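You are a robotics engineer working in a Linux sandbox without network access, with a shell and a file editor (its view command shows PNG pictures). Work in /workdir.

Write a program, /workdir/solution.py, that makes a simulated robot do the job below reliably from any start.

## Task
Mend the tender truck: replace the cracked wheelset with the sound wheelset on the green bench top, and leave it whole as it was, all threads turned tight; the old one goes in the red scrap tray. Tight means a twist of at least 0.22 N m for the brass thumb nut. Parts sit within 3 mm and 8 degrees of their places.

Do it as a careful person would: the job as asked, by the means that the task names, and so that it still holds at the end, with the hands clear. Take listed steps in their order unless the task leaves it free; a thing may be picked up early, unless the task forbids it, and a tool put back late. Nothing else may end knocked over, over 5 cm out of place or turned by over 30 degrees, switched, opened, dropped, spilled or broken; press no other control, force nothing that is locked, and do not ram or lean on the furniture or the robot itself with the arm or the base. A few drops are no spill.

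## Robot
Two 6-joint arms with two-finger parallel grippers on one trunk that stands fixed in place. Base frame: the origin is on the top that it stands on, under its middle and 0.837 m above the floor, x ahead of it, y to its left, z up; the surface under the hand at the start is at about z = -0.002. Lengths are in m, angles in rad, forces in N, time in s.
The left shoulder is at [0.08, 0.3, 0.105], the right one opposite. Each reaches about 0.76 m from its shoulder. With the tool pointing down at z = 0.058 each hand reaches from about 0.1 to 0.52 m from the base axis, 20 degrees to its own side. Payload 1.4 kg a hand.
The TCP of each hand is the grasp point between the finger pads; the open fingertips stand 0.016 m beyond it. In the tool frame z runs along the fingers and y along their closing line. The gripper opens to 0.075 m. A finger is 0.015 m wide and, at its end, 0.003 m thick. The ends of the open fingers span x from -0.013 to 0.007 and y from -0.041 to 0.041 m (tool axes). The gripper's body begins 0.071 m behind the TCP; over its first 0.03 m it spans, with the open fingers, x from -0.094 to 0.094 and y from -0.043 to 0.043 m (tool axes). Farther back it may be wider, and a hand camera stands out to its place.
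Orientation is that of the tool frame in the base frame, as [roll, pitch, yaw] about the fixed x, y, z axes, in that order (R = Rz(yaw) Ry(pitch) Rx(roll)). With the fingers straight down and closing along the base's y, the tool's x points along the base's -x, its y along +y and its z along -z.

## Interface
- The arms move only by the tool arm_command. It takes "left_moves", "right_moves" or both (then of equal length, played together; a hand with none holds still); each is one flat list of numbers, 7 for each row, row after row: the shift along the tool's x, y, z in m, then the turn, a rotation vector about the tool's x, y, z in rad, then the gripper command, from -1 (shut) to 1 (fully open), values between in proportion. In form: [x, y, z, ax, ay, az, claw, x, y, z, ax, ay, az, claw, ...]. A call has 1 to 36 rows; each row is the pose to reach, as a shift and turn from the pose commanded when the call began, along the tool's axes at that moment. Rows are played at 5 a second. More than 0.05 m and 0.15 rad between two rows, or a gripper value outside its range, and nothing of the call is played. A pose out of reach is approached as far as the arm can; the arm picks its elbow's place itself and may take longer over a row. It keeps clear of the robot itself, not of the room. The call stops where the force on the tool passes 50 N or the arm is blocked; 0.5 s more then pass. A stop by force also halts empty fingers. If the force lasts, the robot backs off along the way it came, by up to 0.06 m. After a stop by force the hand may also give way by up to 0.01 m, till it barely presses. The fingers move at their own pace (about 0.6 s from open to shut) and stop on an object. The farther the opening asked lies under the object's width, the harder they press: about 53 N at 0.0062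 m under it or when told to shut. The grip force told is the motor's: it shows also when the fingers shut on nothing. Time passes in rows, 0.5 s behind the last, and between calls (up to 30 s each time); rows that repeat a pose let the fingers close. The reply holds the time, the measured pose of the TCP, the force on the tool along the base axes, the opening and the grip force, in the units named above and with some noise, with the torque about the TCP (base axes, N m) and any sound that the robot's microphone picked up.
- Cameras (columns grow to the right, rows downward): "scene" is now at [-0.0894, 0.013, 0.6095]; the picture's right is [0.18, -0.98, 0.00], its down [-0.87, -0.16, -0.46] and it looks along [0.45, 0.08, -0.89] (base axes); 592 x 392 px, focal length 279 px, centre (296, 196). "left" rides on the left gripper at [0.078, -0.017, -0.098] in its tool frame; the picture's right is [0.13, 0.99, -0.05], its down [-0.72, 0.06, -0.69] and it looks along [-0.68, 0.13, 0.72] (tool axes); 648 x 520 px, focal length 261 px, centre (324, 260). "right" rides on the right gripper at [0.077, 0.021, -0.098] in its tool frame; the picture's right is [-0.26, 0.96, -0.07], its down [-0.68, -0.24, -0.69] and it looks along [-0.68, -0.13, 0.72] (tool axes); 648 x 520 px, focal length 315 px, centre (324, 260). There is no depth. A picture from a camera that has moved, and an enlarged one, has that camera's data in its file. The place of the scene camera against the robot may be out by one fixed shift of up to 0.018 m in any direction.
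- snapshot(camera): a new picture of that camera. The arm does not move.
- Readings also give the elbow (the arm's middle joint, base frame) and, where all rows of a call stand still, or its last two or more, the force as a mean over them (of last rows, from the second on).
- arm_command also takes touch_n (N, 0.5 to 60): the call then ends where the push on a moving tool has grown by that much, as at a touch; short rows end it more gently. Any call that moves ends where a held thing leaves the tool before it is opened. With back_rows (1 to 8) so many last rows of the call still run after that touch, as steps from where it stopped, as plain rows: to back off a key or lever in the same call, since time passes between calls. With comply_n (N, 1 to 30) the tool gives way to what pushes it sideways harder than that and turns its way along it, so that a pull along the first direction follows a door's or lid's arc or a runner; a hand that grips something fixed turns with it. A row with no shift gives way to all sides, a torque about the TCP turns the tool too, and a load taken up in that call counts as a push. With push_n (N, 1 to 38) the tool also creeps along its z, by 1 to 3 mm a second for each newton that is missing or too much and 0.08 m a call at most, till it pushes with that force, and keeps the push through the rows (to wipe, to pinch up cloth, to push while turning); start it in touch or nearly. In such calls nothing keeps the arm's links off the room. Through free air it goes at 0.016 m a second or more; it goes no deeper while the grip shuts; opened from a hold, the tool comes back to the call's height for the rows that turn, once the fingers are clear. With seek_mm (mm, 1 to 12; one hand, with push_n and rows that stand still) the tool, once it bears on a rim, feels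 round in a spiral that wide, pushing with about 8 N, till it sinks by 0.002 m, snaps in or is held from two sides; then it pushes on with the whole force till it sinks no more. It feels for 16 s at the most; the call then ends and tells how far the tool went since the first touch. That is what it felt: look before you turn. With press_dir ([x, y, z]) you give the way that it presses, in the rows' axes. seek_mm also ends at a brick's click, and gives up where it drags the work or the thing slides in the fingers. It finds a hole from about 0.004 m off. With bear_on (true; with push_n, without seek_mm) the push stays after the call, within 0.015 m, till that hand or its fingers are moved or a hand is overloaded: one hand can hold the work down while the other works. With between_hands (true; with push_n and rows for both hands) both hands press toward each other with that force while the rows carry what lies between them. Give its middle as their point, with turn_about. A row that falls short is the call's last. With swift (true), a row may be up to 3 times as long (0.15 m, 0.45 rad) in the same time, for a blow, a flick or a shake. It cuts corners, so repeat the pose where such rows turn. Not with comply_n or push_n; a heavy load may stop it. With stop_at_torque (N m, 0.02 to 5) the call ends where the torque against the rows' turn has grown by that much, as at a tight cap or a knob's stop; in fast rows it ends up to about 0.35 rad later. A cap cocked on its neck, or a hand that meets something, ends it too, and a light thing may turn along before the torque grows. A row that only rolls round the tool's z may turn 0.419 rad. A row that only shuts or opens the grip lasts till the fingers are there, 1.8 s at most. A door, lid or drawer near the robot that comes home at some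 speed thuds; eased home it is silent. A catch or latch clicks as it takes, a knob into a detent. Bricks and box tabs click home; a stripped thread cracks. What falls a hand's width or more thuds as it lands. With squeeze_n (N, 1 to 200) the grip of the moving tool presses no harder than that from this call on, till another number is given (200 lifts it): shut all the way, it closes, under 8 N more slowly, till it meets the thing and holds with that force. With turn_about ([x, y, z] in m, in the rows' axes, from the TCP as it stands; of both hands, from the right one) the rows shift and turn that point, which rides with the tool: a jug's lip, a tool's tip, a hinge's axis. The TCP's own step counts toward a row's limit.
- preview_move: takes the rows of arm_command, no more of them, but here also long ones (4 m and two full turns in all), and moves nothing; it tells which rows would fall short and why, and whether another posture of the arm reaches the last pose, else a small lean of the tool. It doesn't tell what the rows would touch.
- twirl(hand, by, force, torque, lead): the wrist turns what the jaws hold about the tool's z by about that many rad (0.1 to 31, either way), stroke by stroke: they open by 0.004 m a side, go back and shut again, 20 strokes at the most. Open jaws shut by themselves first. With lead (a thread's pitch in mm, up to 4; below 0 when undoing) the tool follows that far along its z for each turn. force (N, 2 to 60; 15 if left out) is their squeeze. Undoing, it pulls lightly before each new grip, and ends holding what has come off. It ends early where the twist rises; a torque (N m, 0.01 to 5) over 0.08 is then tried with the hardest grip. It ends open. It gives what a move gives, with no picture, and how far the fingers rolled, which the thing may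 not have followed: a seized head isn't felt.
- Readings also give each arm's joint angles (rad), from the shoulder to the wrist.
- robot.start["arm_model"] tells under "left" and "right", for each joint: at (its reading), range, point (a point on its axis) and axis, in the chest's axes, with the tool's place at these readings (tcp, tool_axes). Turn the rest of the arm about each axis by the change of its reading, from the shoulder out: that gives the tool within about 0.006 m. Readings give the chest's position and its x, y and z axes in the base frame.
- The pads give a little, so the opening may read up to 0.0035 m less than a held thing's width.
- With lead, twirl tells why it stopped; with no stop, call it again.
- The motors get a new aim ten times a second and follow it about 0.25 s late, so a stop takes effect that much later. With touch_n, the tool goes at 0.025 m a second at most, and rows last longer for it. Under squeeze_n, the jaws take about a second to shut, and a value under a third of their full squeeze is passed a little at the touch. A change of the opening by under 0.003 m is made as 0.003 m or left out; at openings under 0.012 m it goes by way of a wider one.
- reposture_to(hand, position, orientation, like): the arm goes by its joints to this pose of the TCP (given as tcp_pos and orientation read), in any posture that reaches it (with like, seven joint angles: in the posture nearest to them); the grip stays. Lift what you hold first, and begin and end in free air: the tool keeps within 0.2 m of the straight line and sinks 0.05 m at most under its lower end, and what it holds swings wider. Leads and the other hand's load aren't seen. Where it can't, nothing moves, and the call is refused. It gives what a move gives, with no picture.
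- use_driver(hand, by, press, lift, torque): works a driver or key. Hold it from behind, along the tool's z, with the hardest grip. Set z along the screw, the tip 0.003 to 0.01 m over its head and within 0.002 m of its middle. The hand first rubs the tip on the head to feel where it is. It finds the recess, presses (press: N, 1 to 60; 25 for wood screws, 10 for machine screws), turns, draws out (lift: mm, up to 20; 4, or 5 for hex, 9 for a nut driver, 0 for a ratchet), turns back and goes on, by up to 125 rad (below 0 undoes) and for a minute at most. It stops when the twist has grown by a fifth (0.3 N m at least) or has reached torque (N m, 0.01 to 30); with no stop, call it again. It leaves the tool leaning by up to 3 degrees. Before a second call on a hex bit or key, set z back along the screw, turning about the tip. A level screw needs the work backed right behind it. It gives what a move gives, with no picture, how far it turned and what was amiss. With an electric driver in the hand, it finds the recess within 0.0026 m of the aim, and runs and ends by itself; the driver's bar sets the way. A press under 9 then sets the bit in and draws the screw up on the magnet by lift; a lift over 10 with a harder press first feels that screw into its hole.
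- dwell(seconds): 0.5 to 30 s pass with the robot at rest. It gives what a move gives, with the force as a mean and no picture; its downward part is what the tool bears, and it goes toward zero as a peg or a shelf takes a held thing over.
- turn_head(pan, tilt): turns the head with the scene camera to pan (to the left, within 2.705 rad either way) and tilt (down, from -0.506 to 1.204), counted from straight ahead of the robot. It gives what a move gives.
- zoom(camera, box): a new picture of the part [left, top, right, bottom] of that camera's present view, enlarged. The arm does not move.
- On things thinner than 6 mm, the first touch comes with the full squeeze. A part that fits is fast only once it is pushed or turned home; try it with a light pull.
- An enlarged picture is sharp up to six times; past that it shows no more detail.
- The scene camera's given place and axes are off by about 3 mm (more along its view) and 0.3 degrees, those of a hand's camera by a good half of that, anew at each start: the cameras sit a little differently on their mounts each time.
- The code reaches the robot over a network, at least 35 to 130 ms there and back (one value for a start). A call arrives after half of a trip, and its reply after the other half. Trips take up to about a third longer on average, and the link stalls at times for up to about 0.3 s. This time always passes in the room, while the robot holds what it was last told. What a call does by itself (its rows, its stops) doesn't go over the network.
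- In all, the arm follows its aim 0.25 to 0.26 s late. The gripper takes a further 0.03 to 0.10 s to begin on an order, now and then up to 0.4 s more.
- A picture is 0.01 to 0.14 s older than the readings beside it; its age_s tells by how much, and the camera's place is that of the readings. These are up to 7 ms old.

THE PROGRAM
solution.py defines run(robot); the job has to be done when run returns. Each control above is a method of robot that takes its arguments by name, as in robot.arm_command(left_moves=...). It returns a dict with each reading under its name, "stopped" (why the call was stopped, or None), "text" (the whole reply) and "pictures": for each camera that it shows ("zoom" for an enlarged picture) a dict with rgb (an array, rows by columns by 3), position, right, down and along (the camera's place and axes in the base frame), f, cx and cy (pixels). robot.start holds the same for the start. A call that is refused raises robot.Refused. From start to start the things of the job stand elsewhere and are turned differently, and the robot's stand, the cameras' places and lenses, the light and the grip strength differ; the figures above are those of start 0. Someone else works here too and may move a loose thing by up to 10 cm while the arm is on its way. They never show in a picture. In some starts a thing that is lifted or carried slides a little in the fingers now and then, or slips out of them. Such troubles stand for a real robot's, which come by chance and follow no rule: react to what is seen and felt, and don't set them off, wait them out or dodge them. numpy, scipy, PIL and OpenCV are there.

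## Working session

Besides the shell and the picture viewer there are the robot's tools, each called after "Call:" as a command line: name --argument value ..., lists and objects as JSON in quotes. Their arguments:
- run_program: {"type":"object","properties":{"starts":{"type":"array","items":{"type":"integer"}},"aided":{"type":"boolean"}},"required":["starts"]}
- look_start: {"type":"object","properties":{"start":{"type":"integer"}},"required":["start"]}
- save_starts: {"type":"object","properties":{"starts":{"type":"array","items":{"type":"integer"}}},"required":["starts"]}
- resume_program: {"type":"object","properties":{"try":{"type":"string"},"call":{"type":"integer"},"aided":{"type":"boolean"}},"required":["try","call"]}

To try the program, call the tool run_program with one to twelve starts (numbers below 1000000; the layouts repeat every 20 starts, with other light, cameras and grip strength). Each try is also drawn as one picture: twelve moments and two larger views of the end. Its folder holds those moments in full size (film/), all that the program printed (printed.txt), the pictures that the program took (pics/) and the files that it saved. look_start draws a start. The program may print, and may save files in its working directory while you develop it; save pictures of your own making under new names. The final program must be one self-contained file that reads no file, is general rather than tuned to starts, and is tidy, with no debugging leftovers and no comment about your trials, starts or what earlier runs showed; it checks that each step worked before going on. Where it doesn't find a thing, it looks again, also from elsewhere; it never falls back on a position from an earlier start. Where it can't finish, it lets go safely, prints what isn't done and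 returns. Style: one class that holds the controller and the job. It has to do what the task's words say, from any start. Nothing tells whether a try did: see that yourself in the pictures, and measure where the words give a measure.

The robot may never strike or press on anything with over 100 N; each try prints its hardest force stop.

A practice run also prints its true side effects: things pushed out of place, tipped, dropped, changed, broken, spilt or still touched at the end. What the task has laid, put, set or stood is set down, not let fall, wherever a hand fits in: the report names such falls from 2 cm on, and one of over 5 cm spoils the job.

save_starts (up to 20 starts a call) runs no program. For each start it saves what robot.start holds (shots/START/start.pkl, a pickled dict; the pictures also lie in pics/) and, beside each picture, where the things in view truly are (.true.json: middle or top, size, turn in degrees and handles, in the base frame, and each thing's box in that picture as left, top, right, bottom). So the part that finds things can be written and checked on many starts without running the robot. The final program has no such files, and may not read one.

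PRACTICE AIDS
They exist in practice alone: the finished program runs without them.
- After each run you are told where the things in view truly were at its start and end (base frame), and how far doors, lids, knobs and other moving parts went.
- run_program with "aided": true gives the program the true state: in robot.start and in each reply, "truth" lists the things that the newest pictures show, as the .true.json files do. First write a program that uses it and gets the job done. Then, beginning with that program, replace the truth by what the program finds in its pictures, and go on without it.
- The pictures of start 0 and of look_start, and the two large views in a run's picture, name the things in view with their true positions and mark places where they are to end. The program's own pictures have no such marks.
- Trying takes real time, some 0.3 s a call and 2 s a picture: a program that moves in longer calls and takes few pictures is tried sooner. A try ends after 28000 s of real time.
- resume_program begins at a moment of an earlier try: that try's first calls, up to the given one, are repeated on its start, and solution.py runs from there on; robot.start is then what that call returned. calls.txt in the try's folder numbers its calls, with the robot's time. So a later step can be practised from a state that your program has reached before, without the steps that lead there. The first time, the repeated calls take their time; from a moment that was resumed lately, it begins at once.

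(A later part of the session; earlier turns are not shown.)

View /tmp/lift.png

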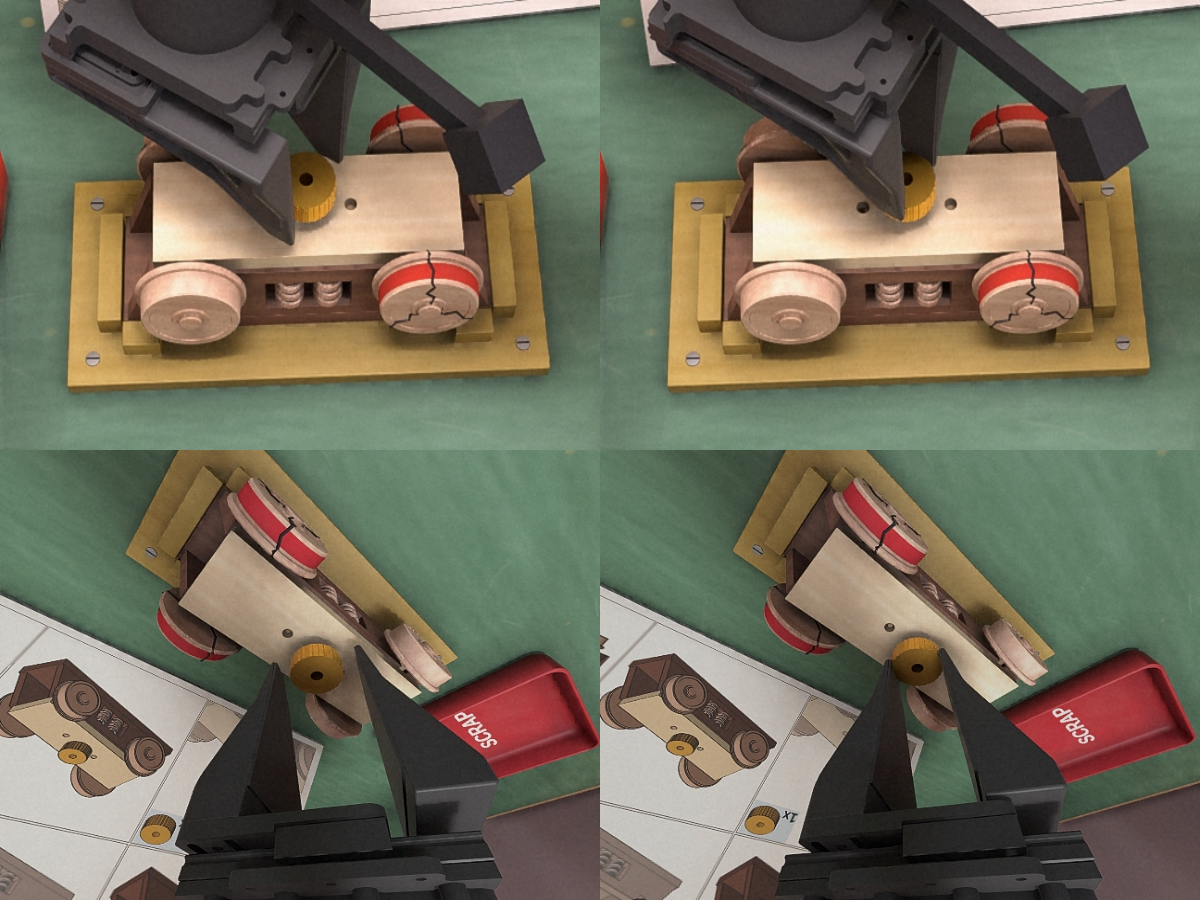

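Call:
run_program --starts '[2010,2011,2012,2013,2014,2015,2016,2017,2018,2019]'

```text
start 2010: the program ran to its end; ended at 773 s after 902 calls; force stops 0; side effects: none; picture: runs/051_start2010/film.png
truly, at the start (base frame, m): sound wheelset middle [0.345, 0.072, 0.055], turned -86.0 degrees; sound wheelset middle [0.352, -0.251, 0.031], turned -112.0 degrees; maple keeper plate middle [0.35, 0.014, 0.065], turned -86.0 degrees; brass thumb nut middle [0.35, 0.014, 0.078], turned -86.0 degrees; cracked wheelset middle [0.354, -0.044, 0.055], turned -86.0 degrees; red scrap tray top [0.315, 0.256, 0.004], turned -86.0 degrees; notched wheelset holder middle [0.351, -0.252, 0.018], turned -112.0 degrees; red scrap tray middle [0.315, 0.256, 0.013], turned -86.0 degrees; round smokebox front middle [0.398, -0.414, 0.024], turned -32.0 degrees; brass bell middle [0.268, -0.529, 0.028], turned -100.0 degrees; walnut tender truck middle [0.35, 0.014, 0.045], turned -86.0 degrees; tender truck leaflet middle [0.611, -0.057, 0.138], turned -88.0 degrees; tall oak dome middle [0.258, -0.585, 0.033], turned -100.0 degrees; long dowel-hole holder middle [0.254, -0.609, 0.009], turned -100.0 degrees; banded locomotive boiler middle [0.452, -0.689, 0.059], turned -92.0 degrees
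truly, at the end (base frame, m): sound wheelset middle [0.344, 0.072, 0.055], turned -86.0 degrees; sound wheelset middle [0.354, -0.044, 0.055], turned -86.0 degrees; maple keeper plate middle [0.35, 0.014, 0.065], turned -86.0 degrees; brass thumb nut middle [0.35, 0.014, 0.078], turned -135.0 degrees; cracked wheelset middle [0.321, 0.258, 0.031], turned -56.0 degrees; red scrap tray middle [0.315, 0.256, 0.013], turned -86.0 degrees; notched wheelset holder middle [0.351, -0.252, 0.018], turned -112.0 degrees; round smokebox front middle [0.398, -0.414, 0.024], turned -32.0 degrees; brass bell middle [0.268, -0.529, 0.028], turned -100.0 degrees; tall oak dome middle [0.258, -0.585, 0.033], turned -100.0 degrees; long dowel-hole holder middle [0.254, -0.609, 0.009], turned -100.0 degrees; walnut tender truck middle [0.35, 0.014, 0.045], turned -86.0 degrees; red headlamp middle [0.248, -0.641, 0.027], turned -10.0 degrees; tender truck leaflet middle [0.611, -0.057, 0.138], turned -88.0 degrees; banded locomotive boiler middle [0.452, -0.689, 0.059], turned -92.0 degrees
Looking again: the keeper lies otherwise than it seemed.
The truck is mended, and the cracked wheelset lies in the scrap tray.

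start 2011: the program ran to its end; ended at 749 s after 818 calls; force stops 0; side effects: none; picture: runs/051_start2011/film.png
truly, at the start (base frame, m): sound wheelset middle [0.27, 0.025, 0.045], turned -84.0 degrees; sound wheelset middle [0.298, -0.22, 0.023], turned -122.0 degrees; maple keeper plate middle [0.275, -0.028, 0.054], turned -84.0 degrees; brass thumb nut middle [0.275, -0.028, 0.066], turned -84.0 degrees; cracked wheelset middle [0.28, -0.081, 0.045], turned -84.0 degrees; red scrap tray top [0.256, 0.199, -0.002], turned -93.0 degrees; round smokebox front middle [0.365, -0.351, 0.018], turned -43.0 degrees; notched wheelset holder middle [0.297, -0.22, 0.011], turned -122.0 degrees; red scrap tray middle [0.256, 0.199, 0.006], turned -93.0 degrees; brass bell middle [0.206, -0.495, 0.022], turned -100.0 degrees; tender truck leaflet middle [0.511, -0.02, 0.123], turned -91.0 degrees; walnut tender truck middle [0.275, -0.028, 0.035], turned -84.0 degrees; tall oak dome middle [0.197, -0.548, 0.026], turned -100.0 degrees; banded locomotive boiler middle [0.362, -0.647, 0.052], turned -84.0 degrees; long dowel-hole holder middle [0.193, -0.572, 0.003], turned -100.0 degrees; locomotive boiler leaflet middle [0.575, -0.614, 0.123], turned -70.0 degrees
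truly, at the end (base frame, m): sound wheelset middle [0.269, 0.025, 0.045], turned -84.0 degrees; sound wheelset middle [0.281, -0.082, 0.045], turned -84.0 degrees; maple keeper plate middle [0.275, -0.028, 0.054], turned -84.0 degrees; brass thumb nut middle [0.275, -0.028, 0.066], turned -3.0 degrees; cracked wheelset middle [0.257, 0.194, 0.023], turned -93.0 degrees; red scrap tray top [0.256, 0.199, -0.002], turned -93.0 degrees; round smokebox front middle [0.365, -0.351, 0.018], turned -43.0 degrees; notched wheelset holder middle [0.297, -0.22, 0.011], turned -122.0 degrees; red scrap tray middle [0.256, 0.199, 0.006], turned -93.0 degrees; brass bell middle [0.206, -0.495, 0.022], turned -100.0 degrees; tall oak dome middle [0.197, -0.548, 0.026], turned -100.0 degrees; long dowel-hole holder middle [0.193, -0.572, 0.003], turned -100.0 degrees; walnut tender truck middle [0.275, -0.028, 0.035], turned -84.0 degrees; banded locomotive boiler middle [0.362, -0.647, 0.052], turned -84.0 degrees; tender truck leaflet middle [0.511, -0.02, 0.123], turned -91.0 degrees; locomotive boiler leaflet middle [0.575, -0.614, 0.123], turned -70.0 degrees
The truck is mended, and the cracked wheelset lies in the scrap tray.

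start 2012: the program ran to its end; ended at 703 s after 813 calls; force stops 0; side effects: none; picture: runs/051_start2012/film.png
truly, at the start (base frame, m): sound wheelset middle [0.313, 0.075, 0.047], turned -88.0 degrees; sound wheelset middle [0.361, -0.212, 0.023], turned 100.0 degrees; maple keeper plate middle [0.315, 0.018, 0.057], turned -88.0 degrees; brass thumb nut middle [0.315, 0.018, 0.07], turned -88.0 degrees; cracked wheelset middle [0.318, -0.04, 0.047], turned -88.0 degrees; red scrap tray top [0.303, 0.245, -0.004], turned -88.0 degrees; notched wheelset holder middle [0.361, -0.213, 0.01], turned -80.0 degrees; round smokebox front middle [0.442, -0.395, 0.016], turned -140.0 degrees; red scrap tray middle [0.303, 0.245, 0.005], turned -88.0 degrees; tender truck leaflet middle [0.543, 0.053, 0.13], turned -85.0 degrees; tall oak dome middle [0.227, -0.512, 0.023], turned -105.0 degrees; walnut tender truck middle [0.315, 0.018, 0.037], turned -88.0 degrees; long dowel-hole holder middle [0.221, -0.536, 0.001], turned -105.0 degrees; banded locomotive boiler middle [0.393, -0.622, 0.048], turned -76.0 degrees; red headlamp middle [0.213, -0.567, 0.018], turned -15.0 degrees; locomotive boiler leaflet middle [0.653, -0.653, 0.13], turned -88.0 degrees
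truly, at the end (base frame, m): sound wheelset middle [0.312, 0.075, 0.047], turned -87.0 degrees; sound wheelset middle [0.318, -0.041, 0.047], turned 93.0 degrees; maple keeper plate middle [0.315, 0.017, 0.057], turned -87.0 degrees; brass thumb nut middle [0.315, 0.017, 0.07], turned -160.0 degrees; cracked wheelset middle [0.311, 0.248, 0.023], turned -58.0 degrees; red scrap tray top [0.303, 0.245, -0.004], turned -88.0 degrees; red scrap tray middle [0.303, 0.245, 0.005], turned -88.0 degrees; brass bell middle [0.242, -0.457, 0.019], turned -105.0 degrees; notched wheelset holder middle [0.361, -0.213, 0.01], turned -80.0 degrees; tall oak dome middle [0.227, -0.512, 0.023], turned -105.0 degrees; round smokebox front middle [0.442, -0.395, 0.016], turned -140.0 degrees; long dowel-hole holder middle [0.221, -0.536, 0.001], turned -105.0 degrees; red headlamp middle [0.213, -0.567, 0.018], turned -15.0 degrees; walnut tender truck middle [0.315, 0.017, 0.037], turned -87.0 degrees; banded locomotive boiler middle [0.393, -0.622, 0.048], turned -76.0 degrees; tender truck leaflet middle [0.543, 0.053, 0.13], turned -85.0 degrees
The truck is mended, and the cracked wheelset lies in the scrap tray.

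start 2013: the program ran to its end; ended at 768 s after 723 calls; force stops 0; side effects: none; picture: runs/051_start2013/film.png
truly, at the start (base frame, m): sound wheelset middle [0.207, -0.032, 0.051], turned -93.0 degrees; sound wheelset middle [0.253, -0.319, 0.028], turned -63.0 degrees; maple keeper plate middle [0.204, -0.09, 0.062], turned -93.0 degrees; brass thumb nut middle [0.204, -0.09, 0.075], turned -93.0 degrees; cracked wheelset middle [0.2, -0.148, 0.051], turned -93.0 degrees; red scrap tray top [0.223, 0.16, 0.001], turned -81.0 degrees; notched wheelset holder middle [0.254, -0.319, 0.015], turned -63.0 degrees; round smokebox front middle [0.285, -0.446, 0.023], turned -85.0 degrees; tender truck leaflet middle [0.464, -0.151, 0.154], turned -96.0 degrees; red scrap tray middle [0.223, 0.16, 0.011], turned -81.0 degrees; walnut tender truck middle [0.204, -0.09, 0.041], turned -93.0 degrees; brass bell middle [0.038, -0.618, 0.028], turned -99.0 degrees
truly, at the end (base frame, m): sound wheelset middle [0.208, -0.032, 0.051], turned -93.0 degrees; sound wheelset middle [0.2, -0.148, 0.051], turned 86.0 degrees; maple keeper plate middle [0.204, -0.09, 0.062], turned -93.0 degrees; brass thumb nut middle [0.204, -0.09, 0.075], turned -49.0 degrees; cracked wheelset middle [0.216, 0.173, 0.028], turned -51.0 degrees; notched wheelset holder middle [0.253, -0.319, 0.015], turned -63.0 degrees; round smokebox front middle [0.285, -0.446, 0.023], turned -85.0 degrees; red scrap tray middle [0.223, 0.16, 0.011], turned -81.0 degrees; tender truck leaflet middle [0.464, -0.151, 0.154], turned -96.0 degrees; walnut tender truck middle [0.204, -0.09, 0.041], turned -93.0 degrees; brass bell middle [0.038, -0.618, 0.028], turned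 -99.0 degrees; tall oak dome middle [0.029, -0.676, 0.033], turned -99.0 degrees
The truck is mended, and the cracked wheelset lies in the scrap tray.

start 2014: the program ran to its end; ended at 735 s after 832 calls; force stops 0; side effects: none; picture: runs/051_start2014/film.png
truly, at the start (base frame, m): sound wheelset middle [0.353, 0.058, 0.051], turned -95.0 degrees; sound wheelset middle [0.24, -0.174, 0.028], turned -60.0 degrees; maple keeper plate middle [0.348, 0.001, 0.061], turned -95.0 degrees; brass thumb nut middle [0.348, 0.001, 0.074], turned -95.0 degrees; cracked wheelset middle [0.342, -0.056, 0.051], turned -95.0 degrees; red scrap tray top [0.381, 0.236, 0.002], turned -103.0 degrees; red scrap tray middle [0.381, 0.236, 0.012], turned -103.0 degrees; round smokebox front middle [0.395, -0.454, 0.024], turned -78.0 degrees; notched wheelset holder middle [0.24, -0.175, 0.015], turned -60.0 degrees; tender truck leaflet middle [0.597, 0.11, 0.136], turned -104.0 degrees; tall oak dome middle [0.255, -0.518, 0.033], turned -124.0 degrees; long dowel-hole holder middle [0.241, -0.539, 0.007], turned -124.0 degrees; walnut tender truck middle [0.348, 0.001, 0.041], turned -95.0 degrees; red headlamp middle [0.222, -0.566, 0.027], turned -34.0 degrees; banded locomotive boiler middle [0.317, -0.708, 0.062], turned -111.0 degrees; locomotive boiler leaflet middle [0.587, -0.7, 0.136], turned -95.0 degrees
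truly, at the end (base frame, m): sound wheelset middle [0.353, 0.058, 0.051], turned -95.0 degrees; sound wheelset middle [0.342, -0.056, 0.051], turned -95.0 degrees; maple keeper plate middle [0.348, 0.001, 0.061], turned -96.0 degrees; brass thumb nut middle [0.348, 0.001, 0.074], turned 103.0 degrees; cracked wheelset middle [0.387, 0.233, 0.029], turned -73.0 degrees; brass bell middle [0.287, -0.469, 0.028], turned -124.0 degrees; notched wheelset holder middle [0.24, -0.175, 0.015], turned -60.0 degrees; red scrap tray middle [0.381, 0.236, 0.012], turned -103.0 degrees; round smokebox front middle [0.395, -0.454, 0.024], turned -78.0 degrees; tall oak dome middle [0.255, -0.518, 0.033], turned -124.0 degrees; long dowel-hole holder middle [0.241, -0.539, 0.007], turned -124.0 degrees; red headlamp middle [0.222, -0.566, 0.027], turned -34.0 degrees; walnut tender truck middle [0.348, 0.001, 0.041], turned -95.0 degrees; tender truck leaflet middle [0.597, 0.11, 0.136], turned -104.0 degrees; banded locomotive boiler middle [0.317, -0.708, 0.062], turned -111.0 degrees
The truck is mended, and the cracked wheelset lies in the scrap tray.

start 2015: the program ran to its end; ended at 681 s after 882 calls; force stops 0; side effects: none; picture: runs/051_start2015/film.png
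truly, at the start (base frame, m): sound wheelset middle [0.247, 0.075, 0.043], turned -91.0 degrees; sound wheelset middle [0.291, -0.199, 0.022], turned 93.0 degrees; maple keeper plate middle [0.247, 0.022, 0.052], turned -91.0 degrees; brass thumb nut middle [0.247, 0.022, 0.064], turned -91.0 degrees; cracked wheelset middle [0.246, -0.03, 0.043], turned -91.0 degrees; red scrap tray top [0.237, 0.249, -0.003], turned -87.0 degrees; round smokebox front middle [0.366, -0.337, 0.017], turned -35.0 degrees; notched wheelset holder middle [0.291, -0.199, 0.01], turned -87.0 degrees; red scrap tray middle [0.237, 0.249, 0.006], turned -87.0 degrees; tender truck leaflet middle [0.482, 0.049, 0.119], turned -89.0 degrees; walnut tender truck middle [0.247, 0.022, 0.034], turned -91.0 degrees; banded locomotive boiler middle [0.267, -0.548, 0.051], turned -90.0 degrees; brass bell middle [0.127, -0.428, 0.021], turned -104.0 degrees; locomotive boiler leaflet middle [0.518, -0.595, 0.119], turned -91.0 degrees; tall oak dome middle [0.115, -0.477, 0.025], turned -104.0 degrees; long dowel-hole holder middle [0.11, -0.498, 0.002], turned -104.0 degrees
truly, at the end (base frame, m): sound wheelset middle [0.247, 0.075, 0.043], turned -91.0 degrees; sound wheelset middle [0.245, -0.03, 0.043], turned 90.0 degrees; maple keeper plate middle [0.247, 0.022, 0.052], turned -91.0 degrees; brass thumb nut middle [0.247, 0.022, 0.064], turned 21.0 degrees; cracked wheelset middle [0.227, 0.232, 0.022], turned -87.0 degrees; red scrap tray top [0.237, 0.249, -0.003], turned -87.0 degrees; red scrap tray middle [0.237, 0.249, 0.006], turned -87.0 degrees; round smokebox front middle [0.366, -0.337, 0.017], turned -35.0 degrees; notched wheelset holder middle [0.291, -0.199, 0.01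], turned -87.0 degrees; banded locomotive boiler middle [0.267, -0.548, 0.051], turned -90.0 degrees; long dowel-hole holder middle [0.11, -0.498, 0.002], turned -104.0 degrees; red headlamp middle [0.103, -0.525, 0.02], turned -13.0 degrees; walnut tender truck middle [0.247, 0.022, 0.034], turned -91.0 degrees; tender truck leaflet middle [0.482, 0.049, 0.119], turned -89.0 degrees; locomotive boiler leaflet middle [0.518, -0.595, 0.119], turned -91.0 degrees
Looking again: the keeper lies otherwise than it seemed.
The truck is mended, and the cracked wheelset lies in the scrap tray.

start 2016: the program ran to its end; ended at 741 s after 851 calls; force stops 0; side effects: none; picture: runs/051_start2016/film.png
truly, at the start (base frame, m): sound wheelset middle [0.279, 0.011, 0.05], turned -86.0 degrees; sound wheelset middle [0.164, -0.164, 0.027], turned -50.0 degrees; maple keeper plate middle [0.284, -0.046, 0.06], turned -86.0 degrees; brass thumb nut middle [0.284, -0.046, 0.072], turned -86.0 degrees; cracked wheelset middle [0.288, -0.103, 0.05], turned -86.0 degrees; red scrap tray top [0.235, 0.198, 0.0], turned -77.0 degrees; round smokebox front middle [0.367, -0.396, 0.02], turned -36.0 degrees; red scrap tray middle [0.235, 0.198, 0.008], turned -77.0 degrees; notched wheelset holder middle [0.164, -0.164, 0.014], turned -50.0 degrees; walnut tender truck middle [0.284, -0.046, 0.04], turned -86.0 degrees; tender truck leaflet middle [0.528, 0.025, 0.139], turned -86.0 degrees; brass bell middle [0.226, -0.562, 0.023], turned -113.0 degrees; tall oak dome middle [0.203, -0.613, 0.028], turned -113.0 degrees; long dowel-hole holder middle [0.193, -0.636, 0.005], turned -113.0 degrees; red headlamp middle [0.181, -0.665, 0.022], turned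 -24.0 degrees; banded locomotive boiler middle [0.4, -0.728, 0.053], turned -102.0 degrees
truly, at the end (base frame, m): sound wheelset middle [0.279, 0.011, 0.05], turned -86.0 degrees; sound wheelset middle [0.289, -0.102, 0.05], turned -86.0 degrees; maple keeper plate middle [0.284, -0.045, 0.06], turned -86.0 degrees; brass thumb nut middle [0.284, -0.046, 0.072], turned -174.0 degrees; cracked wheelset middle [0.232, 0.209, 0.026], turned -76.0 degrees; red scrap tray top [0.235, 0.198, 0.0], turned -77.0 degrees; round smokebox front middle [0.367, -0.396, 0.02], turned -36.0 degrees; red scrap tray middle [0.235, 0.198, 0.008], turned -77.0 degrees; notched wheelset holder middle [0.164, -0.164, 0.014], turned -50.0 degrees; brass bell middle [0.226, -0.562, 0.023], turned -113.0 degrees; walnut tender truck middle [0.284, -0.046, 0.04], turned -86.0 degrees; long dowel-hole holder middle [0.193, -0.636, 0.005], turned -113.0 degrees; tender truck leaflet middle [0.528, 0.025, 0.139], turned -86.0 degrees; banded locomotive boiler middle [0.4, -0.728, 0.053], turned -102.0 degrees
Looking again: the nut lies otherwise than it seemed.
The truck is mended, and the cracked wheelset lies in the scrap tray.

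start 2017: the program ran to its end; ended at 740 s after 815 calls; force stops 0; side effects: none; picture: runs/051_start2017/film.png
truly, at the start (base frame, m): sound wheelset middle [0.333, -0.036, 0.048], turned -90.0 degrees; sound wheelset middle [0.346, -0.336, 0.025], turned -61.0 degrees; maple keeper plate middle [0.333, -0.093, 0.058], turned -90.0 degrees; brass thumb nut middle [0.333, -0.093, 0.071], turned -90.0 degrees; cracked wheelset middle [0.332, -0.15, 0.048], turned -90.0 degrees; red scrap tray top [0.332, 0.148, -0.001], turned -89.0 degrees; notched wheelset holder middle [0.346, -0.335, 0.013], turned -61.0 degrees; round smokebox front middle [0.419, -0.433, 0.019], turned -36.0 degrees; red scrap tray middle [0.332, 0.148, 0.009], turned -89.0 degrees; tender truck leaflet middle [0.599, -0.198, 0.129], turned -84.0 degrees; walnut tender truck middle [0.333, -0.093, 0.039], turned -90.0 degrees; brass bell middle [0.195, -0.557, 0.022], turned -83.0 degrees; tall oak dome middle [0.202, -0.614, 0.026], turned -83.0 degrees; long dowel-hole holder middle [0.205, -0.639, 0.003], turned -83.0 degrees; red headlamp middle [0.209, -0.672, 0.021], turned 7.0 degrees; banded locomotive boiler middle [0.349, -0.724, 0.051], turned -99.0 degrees
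truly, at the end (base frame, m): sound wheelset middle [0.333, -0.036, 0.048], turned -91.0 degrees; sound wheelset middle [0.333, -0.149, 0.048], turned 89.0 degrees; maple keeper plate middle [0.333, -0.092, 0.058], turned -91.0 degrees; brass thumb nut middle [0.333, -0.093, 0.071], turned -42.0 degrees; cracked wheelset middle [0.344, 0.146, 0.026], turned -60.0 degrees; notched wheelset holder middle [0.345, -0.336, 0.013], turned -61.0 degrees; round smokebox front middle [0.419, -0.433, 0.019], turned -36.0 degrees; red scrap tray middle [0.332, 0.148, 0.009], turned -89.0 degrees; walnut tender truck middle [0.333, -0.093, 0.039], turned -91.0 degrees; brass bell middle [0.195, -0.557, 0.022], turned -83.0 degrees; tall oak dome middle [0.202, -0.614, 0.026], turned -83.0 degrees; tender truck leaflet middle [0.599, -0.198, 0.129], turned -84.0 degrees; long dowel-hole holder middle [0.205, -0.639, 0.003], turned -83.0 degrees; red headlamp middle [0.209, -0.672, 0.021], turned 7.0 degrees; banded locomotive boiler middle [0.349, -0.724, 0.051], turned -99.0 degrees
The truck is mended, and the cracked wheelset lies in the scrap tray.

start 2018: the program ran to its end; ended at 828 s after 892 calls; force stops 0; side effects: none; picture: runs/051_start2018/film.png
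truly, at the start (base frame, m): sound wheelset middle [0.334, 0.063, 0.053], turned -84.0 degrees; sound wheelset middle [0.265, -0.187, 0.029], turned -56.0 degrees; maple keeper plate middle [0.341, 0.006, 0.063], turned -84.0 degrees; brass thumb nut middle [0.341, 0.006, 0.076], turned -84.0 degrees; cracked wheelset middle [0.347, -0.052, 0.053], turned -84.0 degrees; red scrap tray top [0.309, 0.253, 0.002], turned -88.0 degrees; red scrap tray middle [0.309, 0.253, 0.012], turned -88.0 degrees; round smokebox front middle [0.484, -0.383, 0.022], turned -33.0 degrees; notched wheelset holder middle [0.265, -0.188, 0.016], turned -56.0 degrees; tender truck leaflet middle [0.585, 0.088, 0.131], turned -71.0 degrees; tall oak dome middle [0.26, -0.525, 0.03], turned -68.0 degrees; long dowel-hole holder middle [0.27, -0.549, 0.007], turned -68.0 degrees; walnut tender truck middle [0.341, 0.006, 0.043], turned -84.0 degrees; red headlamp middle [0.282, -0.579, 0.025], turned 22.0 degrees; banded locomotive boiler middle [0.484, -0.641, 0.056], turned -86.0 degrees
truly, at the end (base frame, m): sound wheelset middle [0.335, 0.063, 0.052], turned -84.0 degrees; sound wheelset middle [0.347, -0.052, 0.052], turned 96.0 degrees; maple keeper plate middle [0.341, 0.005, 0.063], turned -84.0 degrees; brass thumb nut middle [0.341, 0.005, 0.076], turned -175.0 degrees; cracked wheelset middle [0.308, 0.268, 0.03], turned -59.0 degrees; red scrap tray middle [0.309, 0.253, 0.012], turned -88.0 degrees; notched wheelset holder middle [0.265, -0.188, 0.016], turned -56.0 degrees; brass bell middle [0.239, -0.471, 0.026], turned -68.0 degrees; tall oak dome middle [0.26, -0.525, 0.03], turned -68.0 degrees; round smokebox front middle [0.484, -0.383, 0.022], turned -33.0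 degrees; long dowel-hole holder middle [0.27, -0.549, 0.007], turned -68.0 degrees; red headlamp middle [0.282, -0.579, 0.025], turned 22.0 degrees; walnut tender truck middle [0.341, 0.005, 0.043], turned -84.0 degrees; tender truck leaflet middle [0.585, 0.088, 0.131], turned -71.0 degrees; banded locomotive boiler middle [0.484, -0.641, 0.056], turned -86.0 degrees
The truck is mended, and the cracked wheelset lies in the scrap tray.

start 2019: the program ran to its end; ended at 725 s after 854 calls; force stops 0; side effects: none; picture: runs/051_start2019/film.png
truly, at the start (base frame, m): sound wheelset middle [0.321, -0.006, 0.044], turned -91.0 degrees; sound wheelset middle [0.169, -0.19, 0.021], turned -72.0 degrees; maple keeper plate middle [0.32, -0.061, 0.054], turned -91.0 degrees; brass thumb nut middle [0.32, -0.061, 0.066], turned -91.0 degrees; cracked wheelset middle [0.319, -0.117, 0.044], turned -91.0 degrees; red scrap tray top [0.299, 0.175, -0.005], turned -91.0 degrees; round smokebox front middle [0.359, -0.454, 0.015], turned -47.0 degrees; red scrap tray middle [0.299, 0.175, 0.004], turned -91.0 degrees; tender truck leaflet middle [0.592, -0.163, 0.114], turned -92.0 degrees; walnut tender truck middle [0.32, -0.061, 0.034], turned -91.0 degrees; notched wheelset holder middle [0.169, -0.191, 0.009], turned -72.0 degrees; brass bell middle [0.213, -0.562, 0.018], turned -111.0 degrees; tall oak dome middle [0.193, -0.613, 0.022], turned -111.0 degrees; long dowel-hole holder middle [0.184, -0.636, 0.0], turned -111.0 degrees; red headlamp middle [0.172, -0.665, 0.017], turned -21.0 degrees
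truly, at the end (base frame, m): sound wheelset middle [0.321, -0.006, 0.044], turned -91.0 degrees; sound wheelset middle [0.32, -0.117, 0.044], turned -91.0 degrees; maple keeper plate middle [0.321, -0.061, 0.054], turned -91.0 degrees; brass thumb nut middle [0.321, -0.061, 0.066], turned -34.0 degrees; cracked wheelset middle [0.3, 0.184, 0.021], turned -90.0 degrees; red scrap tray top [0.299, 0.175, -0.005], turned -91.0 degrees; red scrap tray middle [0.299, 0.175, 0.004], turned -91.0 degrees; notched wheelset holder middle [0.169, -0.191, 0.009], turned -72.0 degrees; round smokebox front middle [0.359, -0.454, 0.015], turned -47.0 degrees; brass bell middle [0.213, -0.562, 0.018], turned -111.0 degrees; walnut tender truck middle [0.321, -0.061, 0.034], turned -91.0 degrees; tall oak dome middle [0.193, -0.613, 0.022], turned -111.0 degrees; tender truck leaflet middle [0.592, -0.163, 0.114], turned -92.0 degrees; long dowel-hole holder middle [0.184, -0.636, 0.0], turned -111.0 degrees
The truck is mended, and the cracked wheelset lies in the scrap tray.
```

View /workdir/runs/051_start2015/film.png

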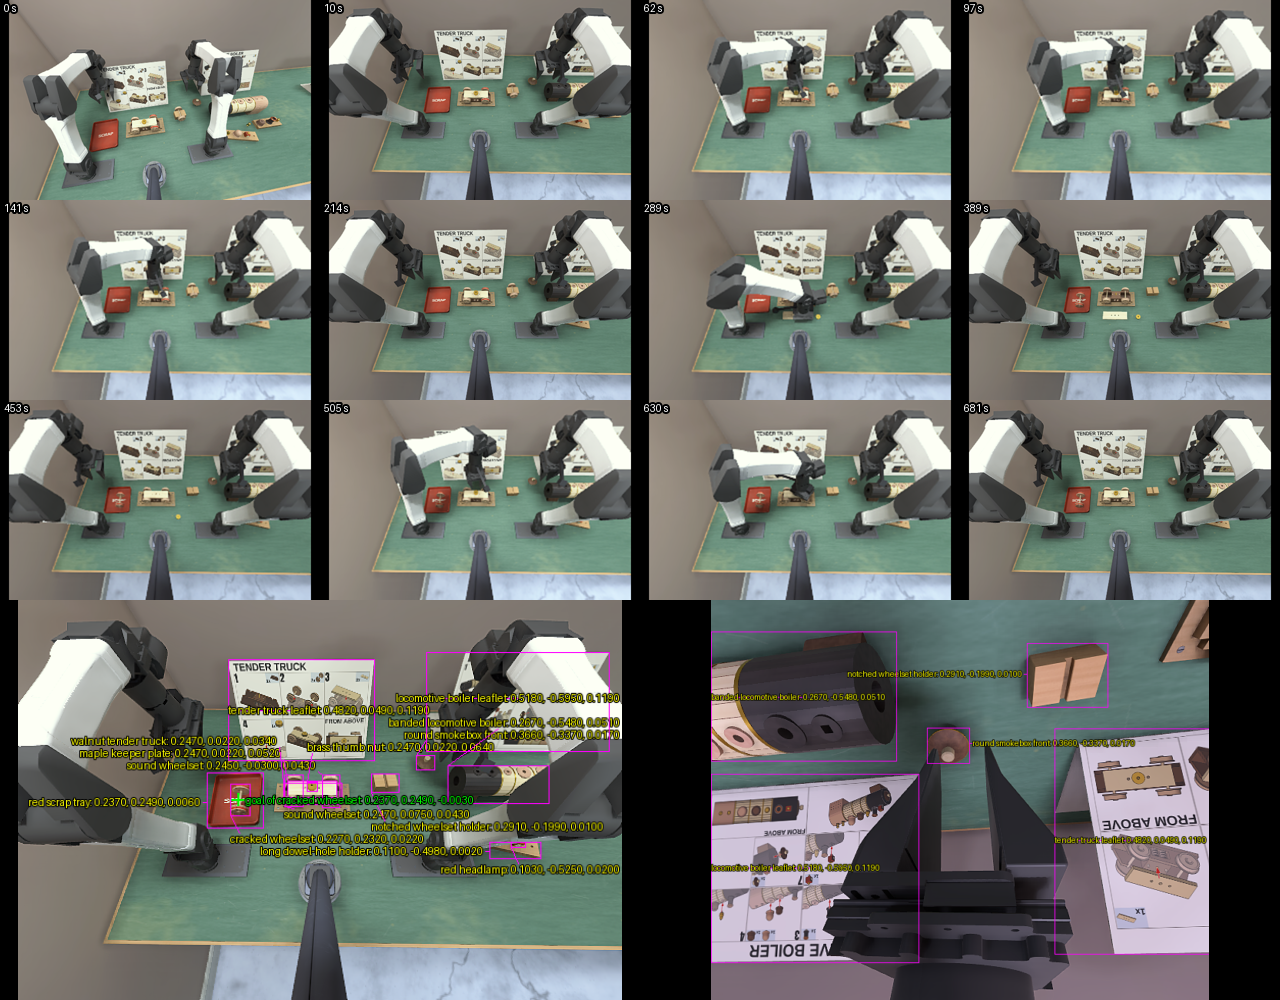

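```bash
cd /workdir; cmp solution.py runs/051_start2019/solution.py && cmp solution.py dev/final050.py && echo "final file = tested file"; head -9 solution.py
```

```text
final file = tested file
"""Mend the tender truck: swap its cracked wheelset for the sound one.

The parts are tracked by fitting edge models to the cameras' pictures. One Kalman filter holds
their poses, their common size, and the errors of the arms' readings and of the camera mounts.
"""
from contextlib import suppress
from itertools import product
from operator import itemgetter
from types import SimpleNamespace
```

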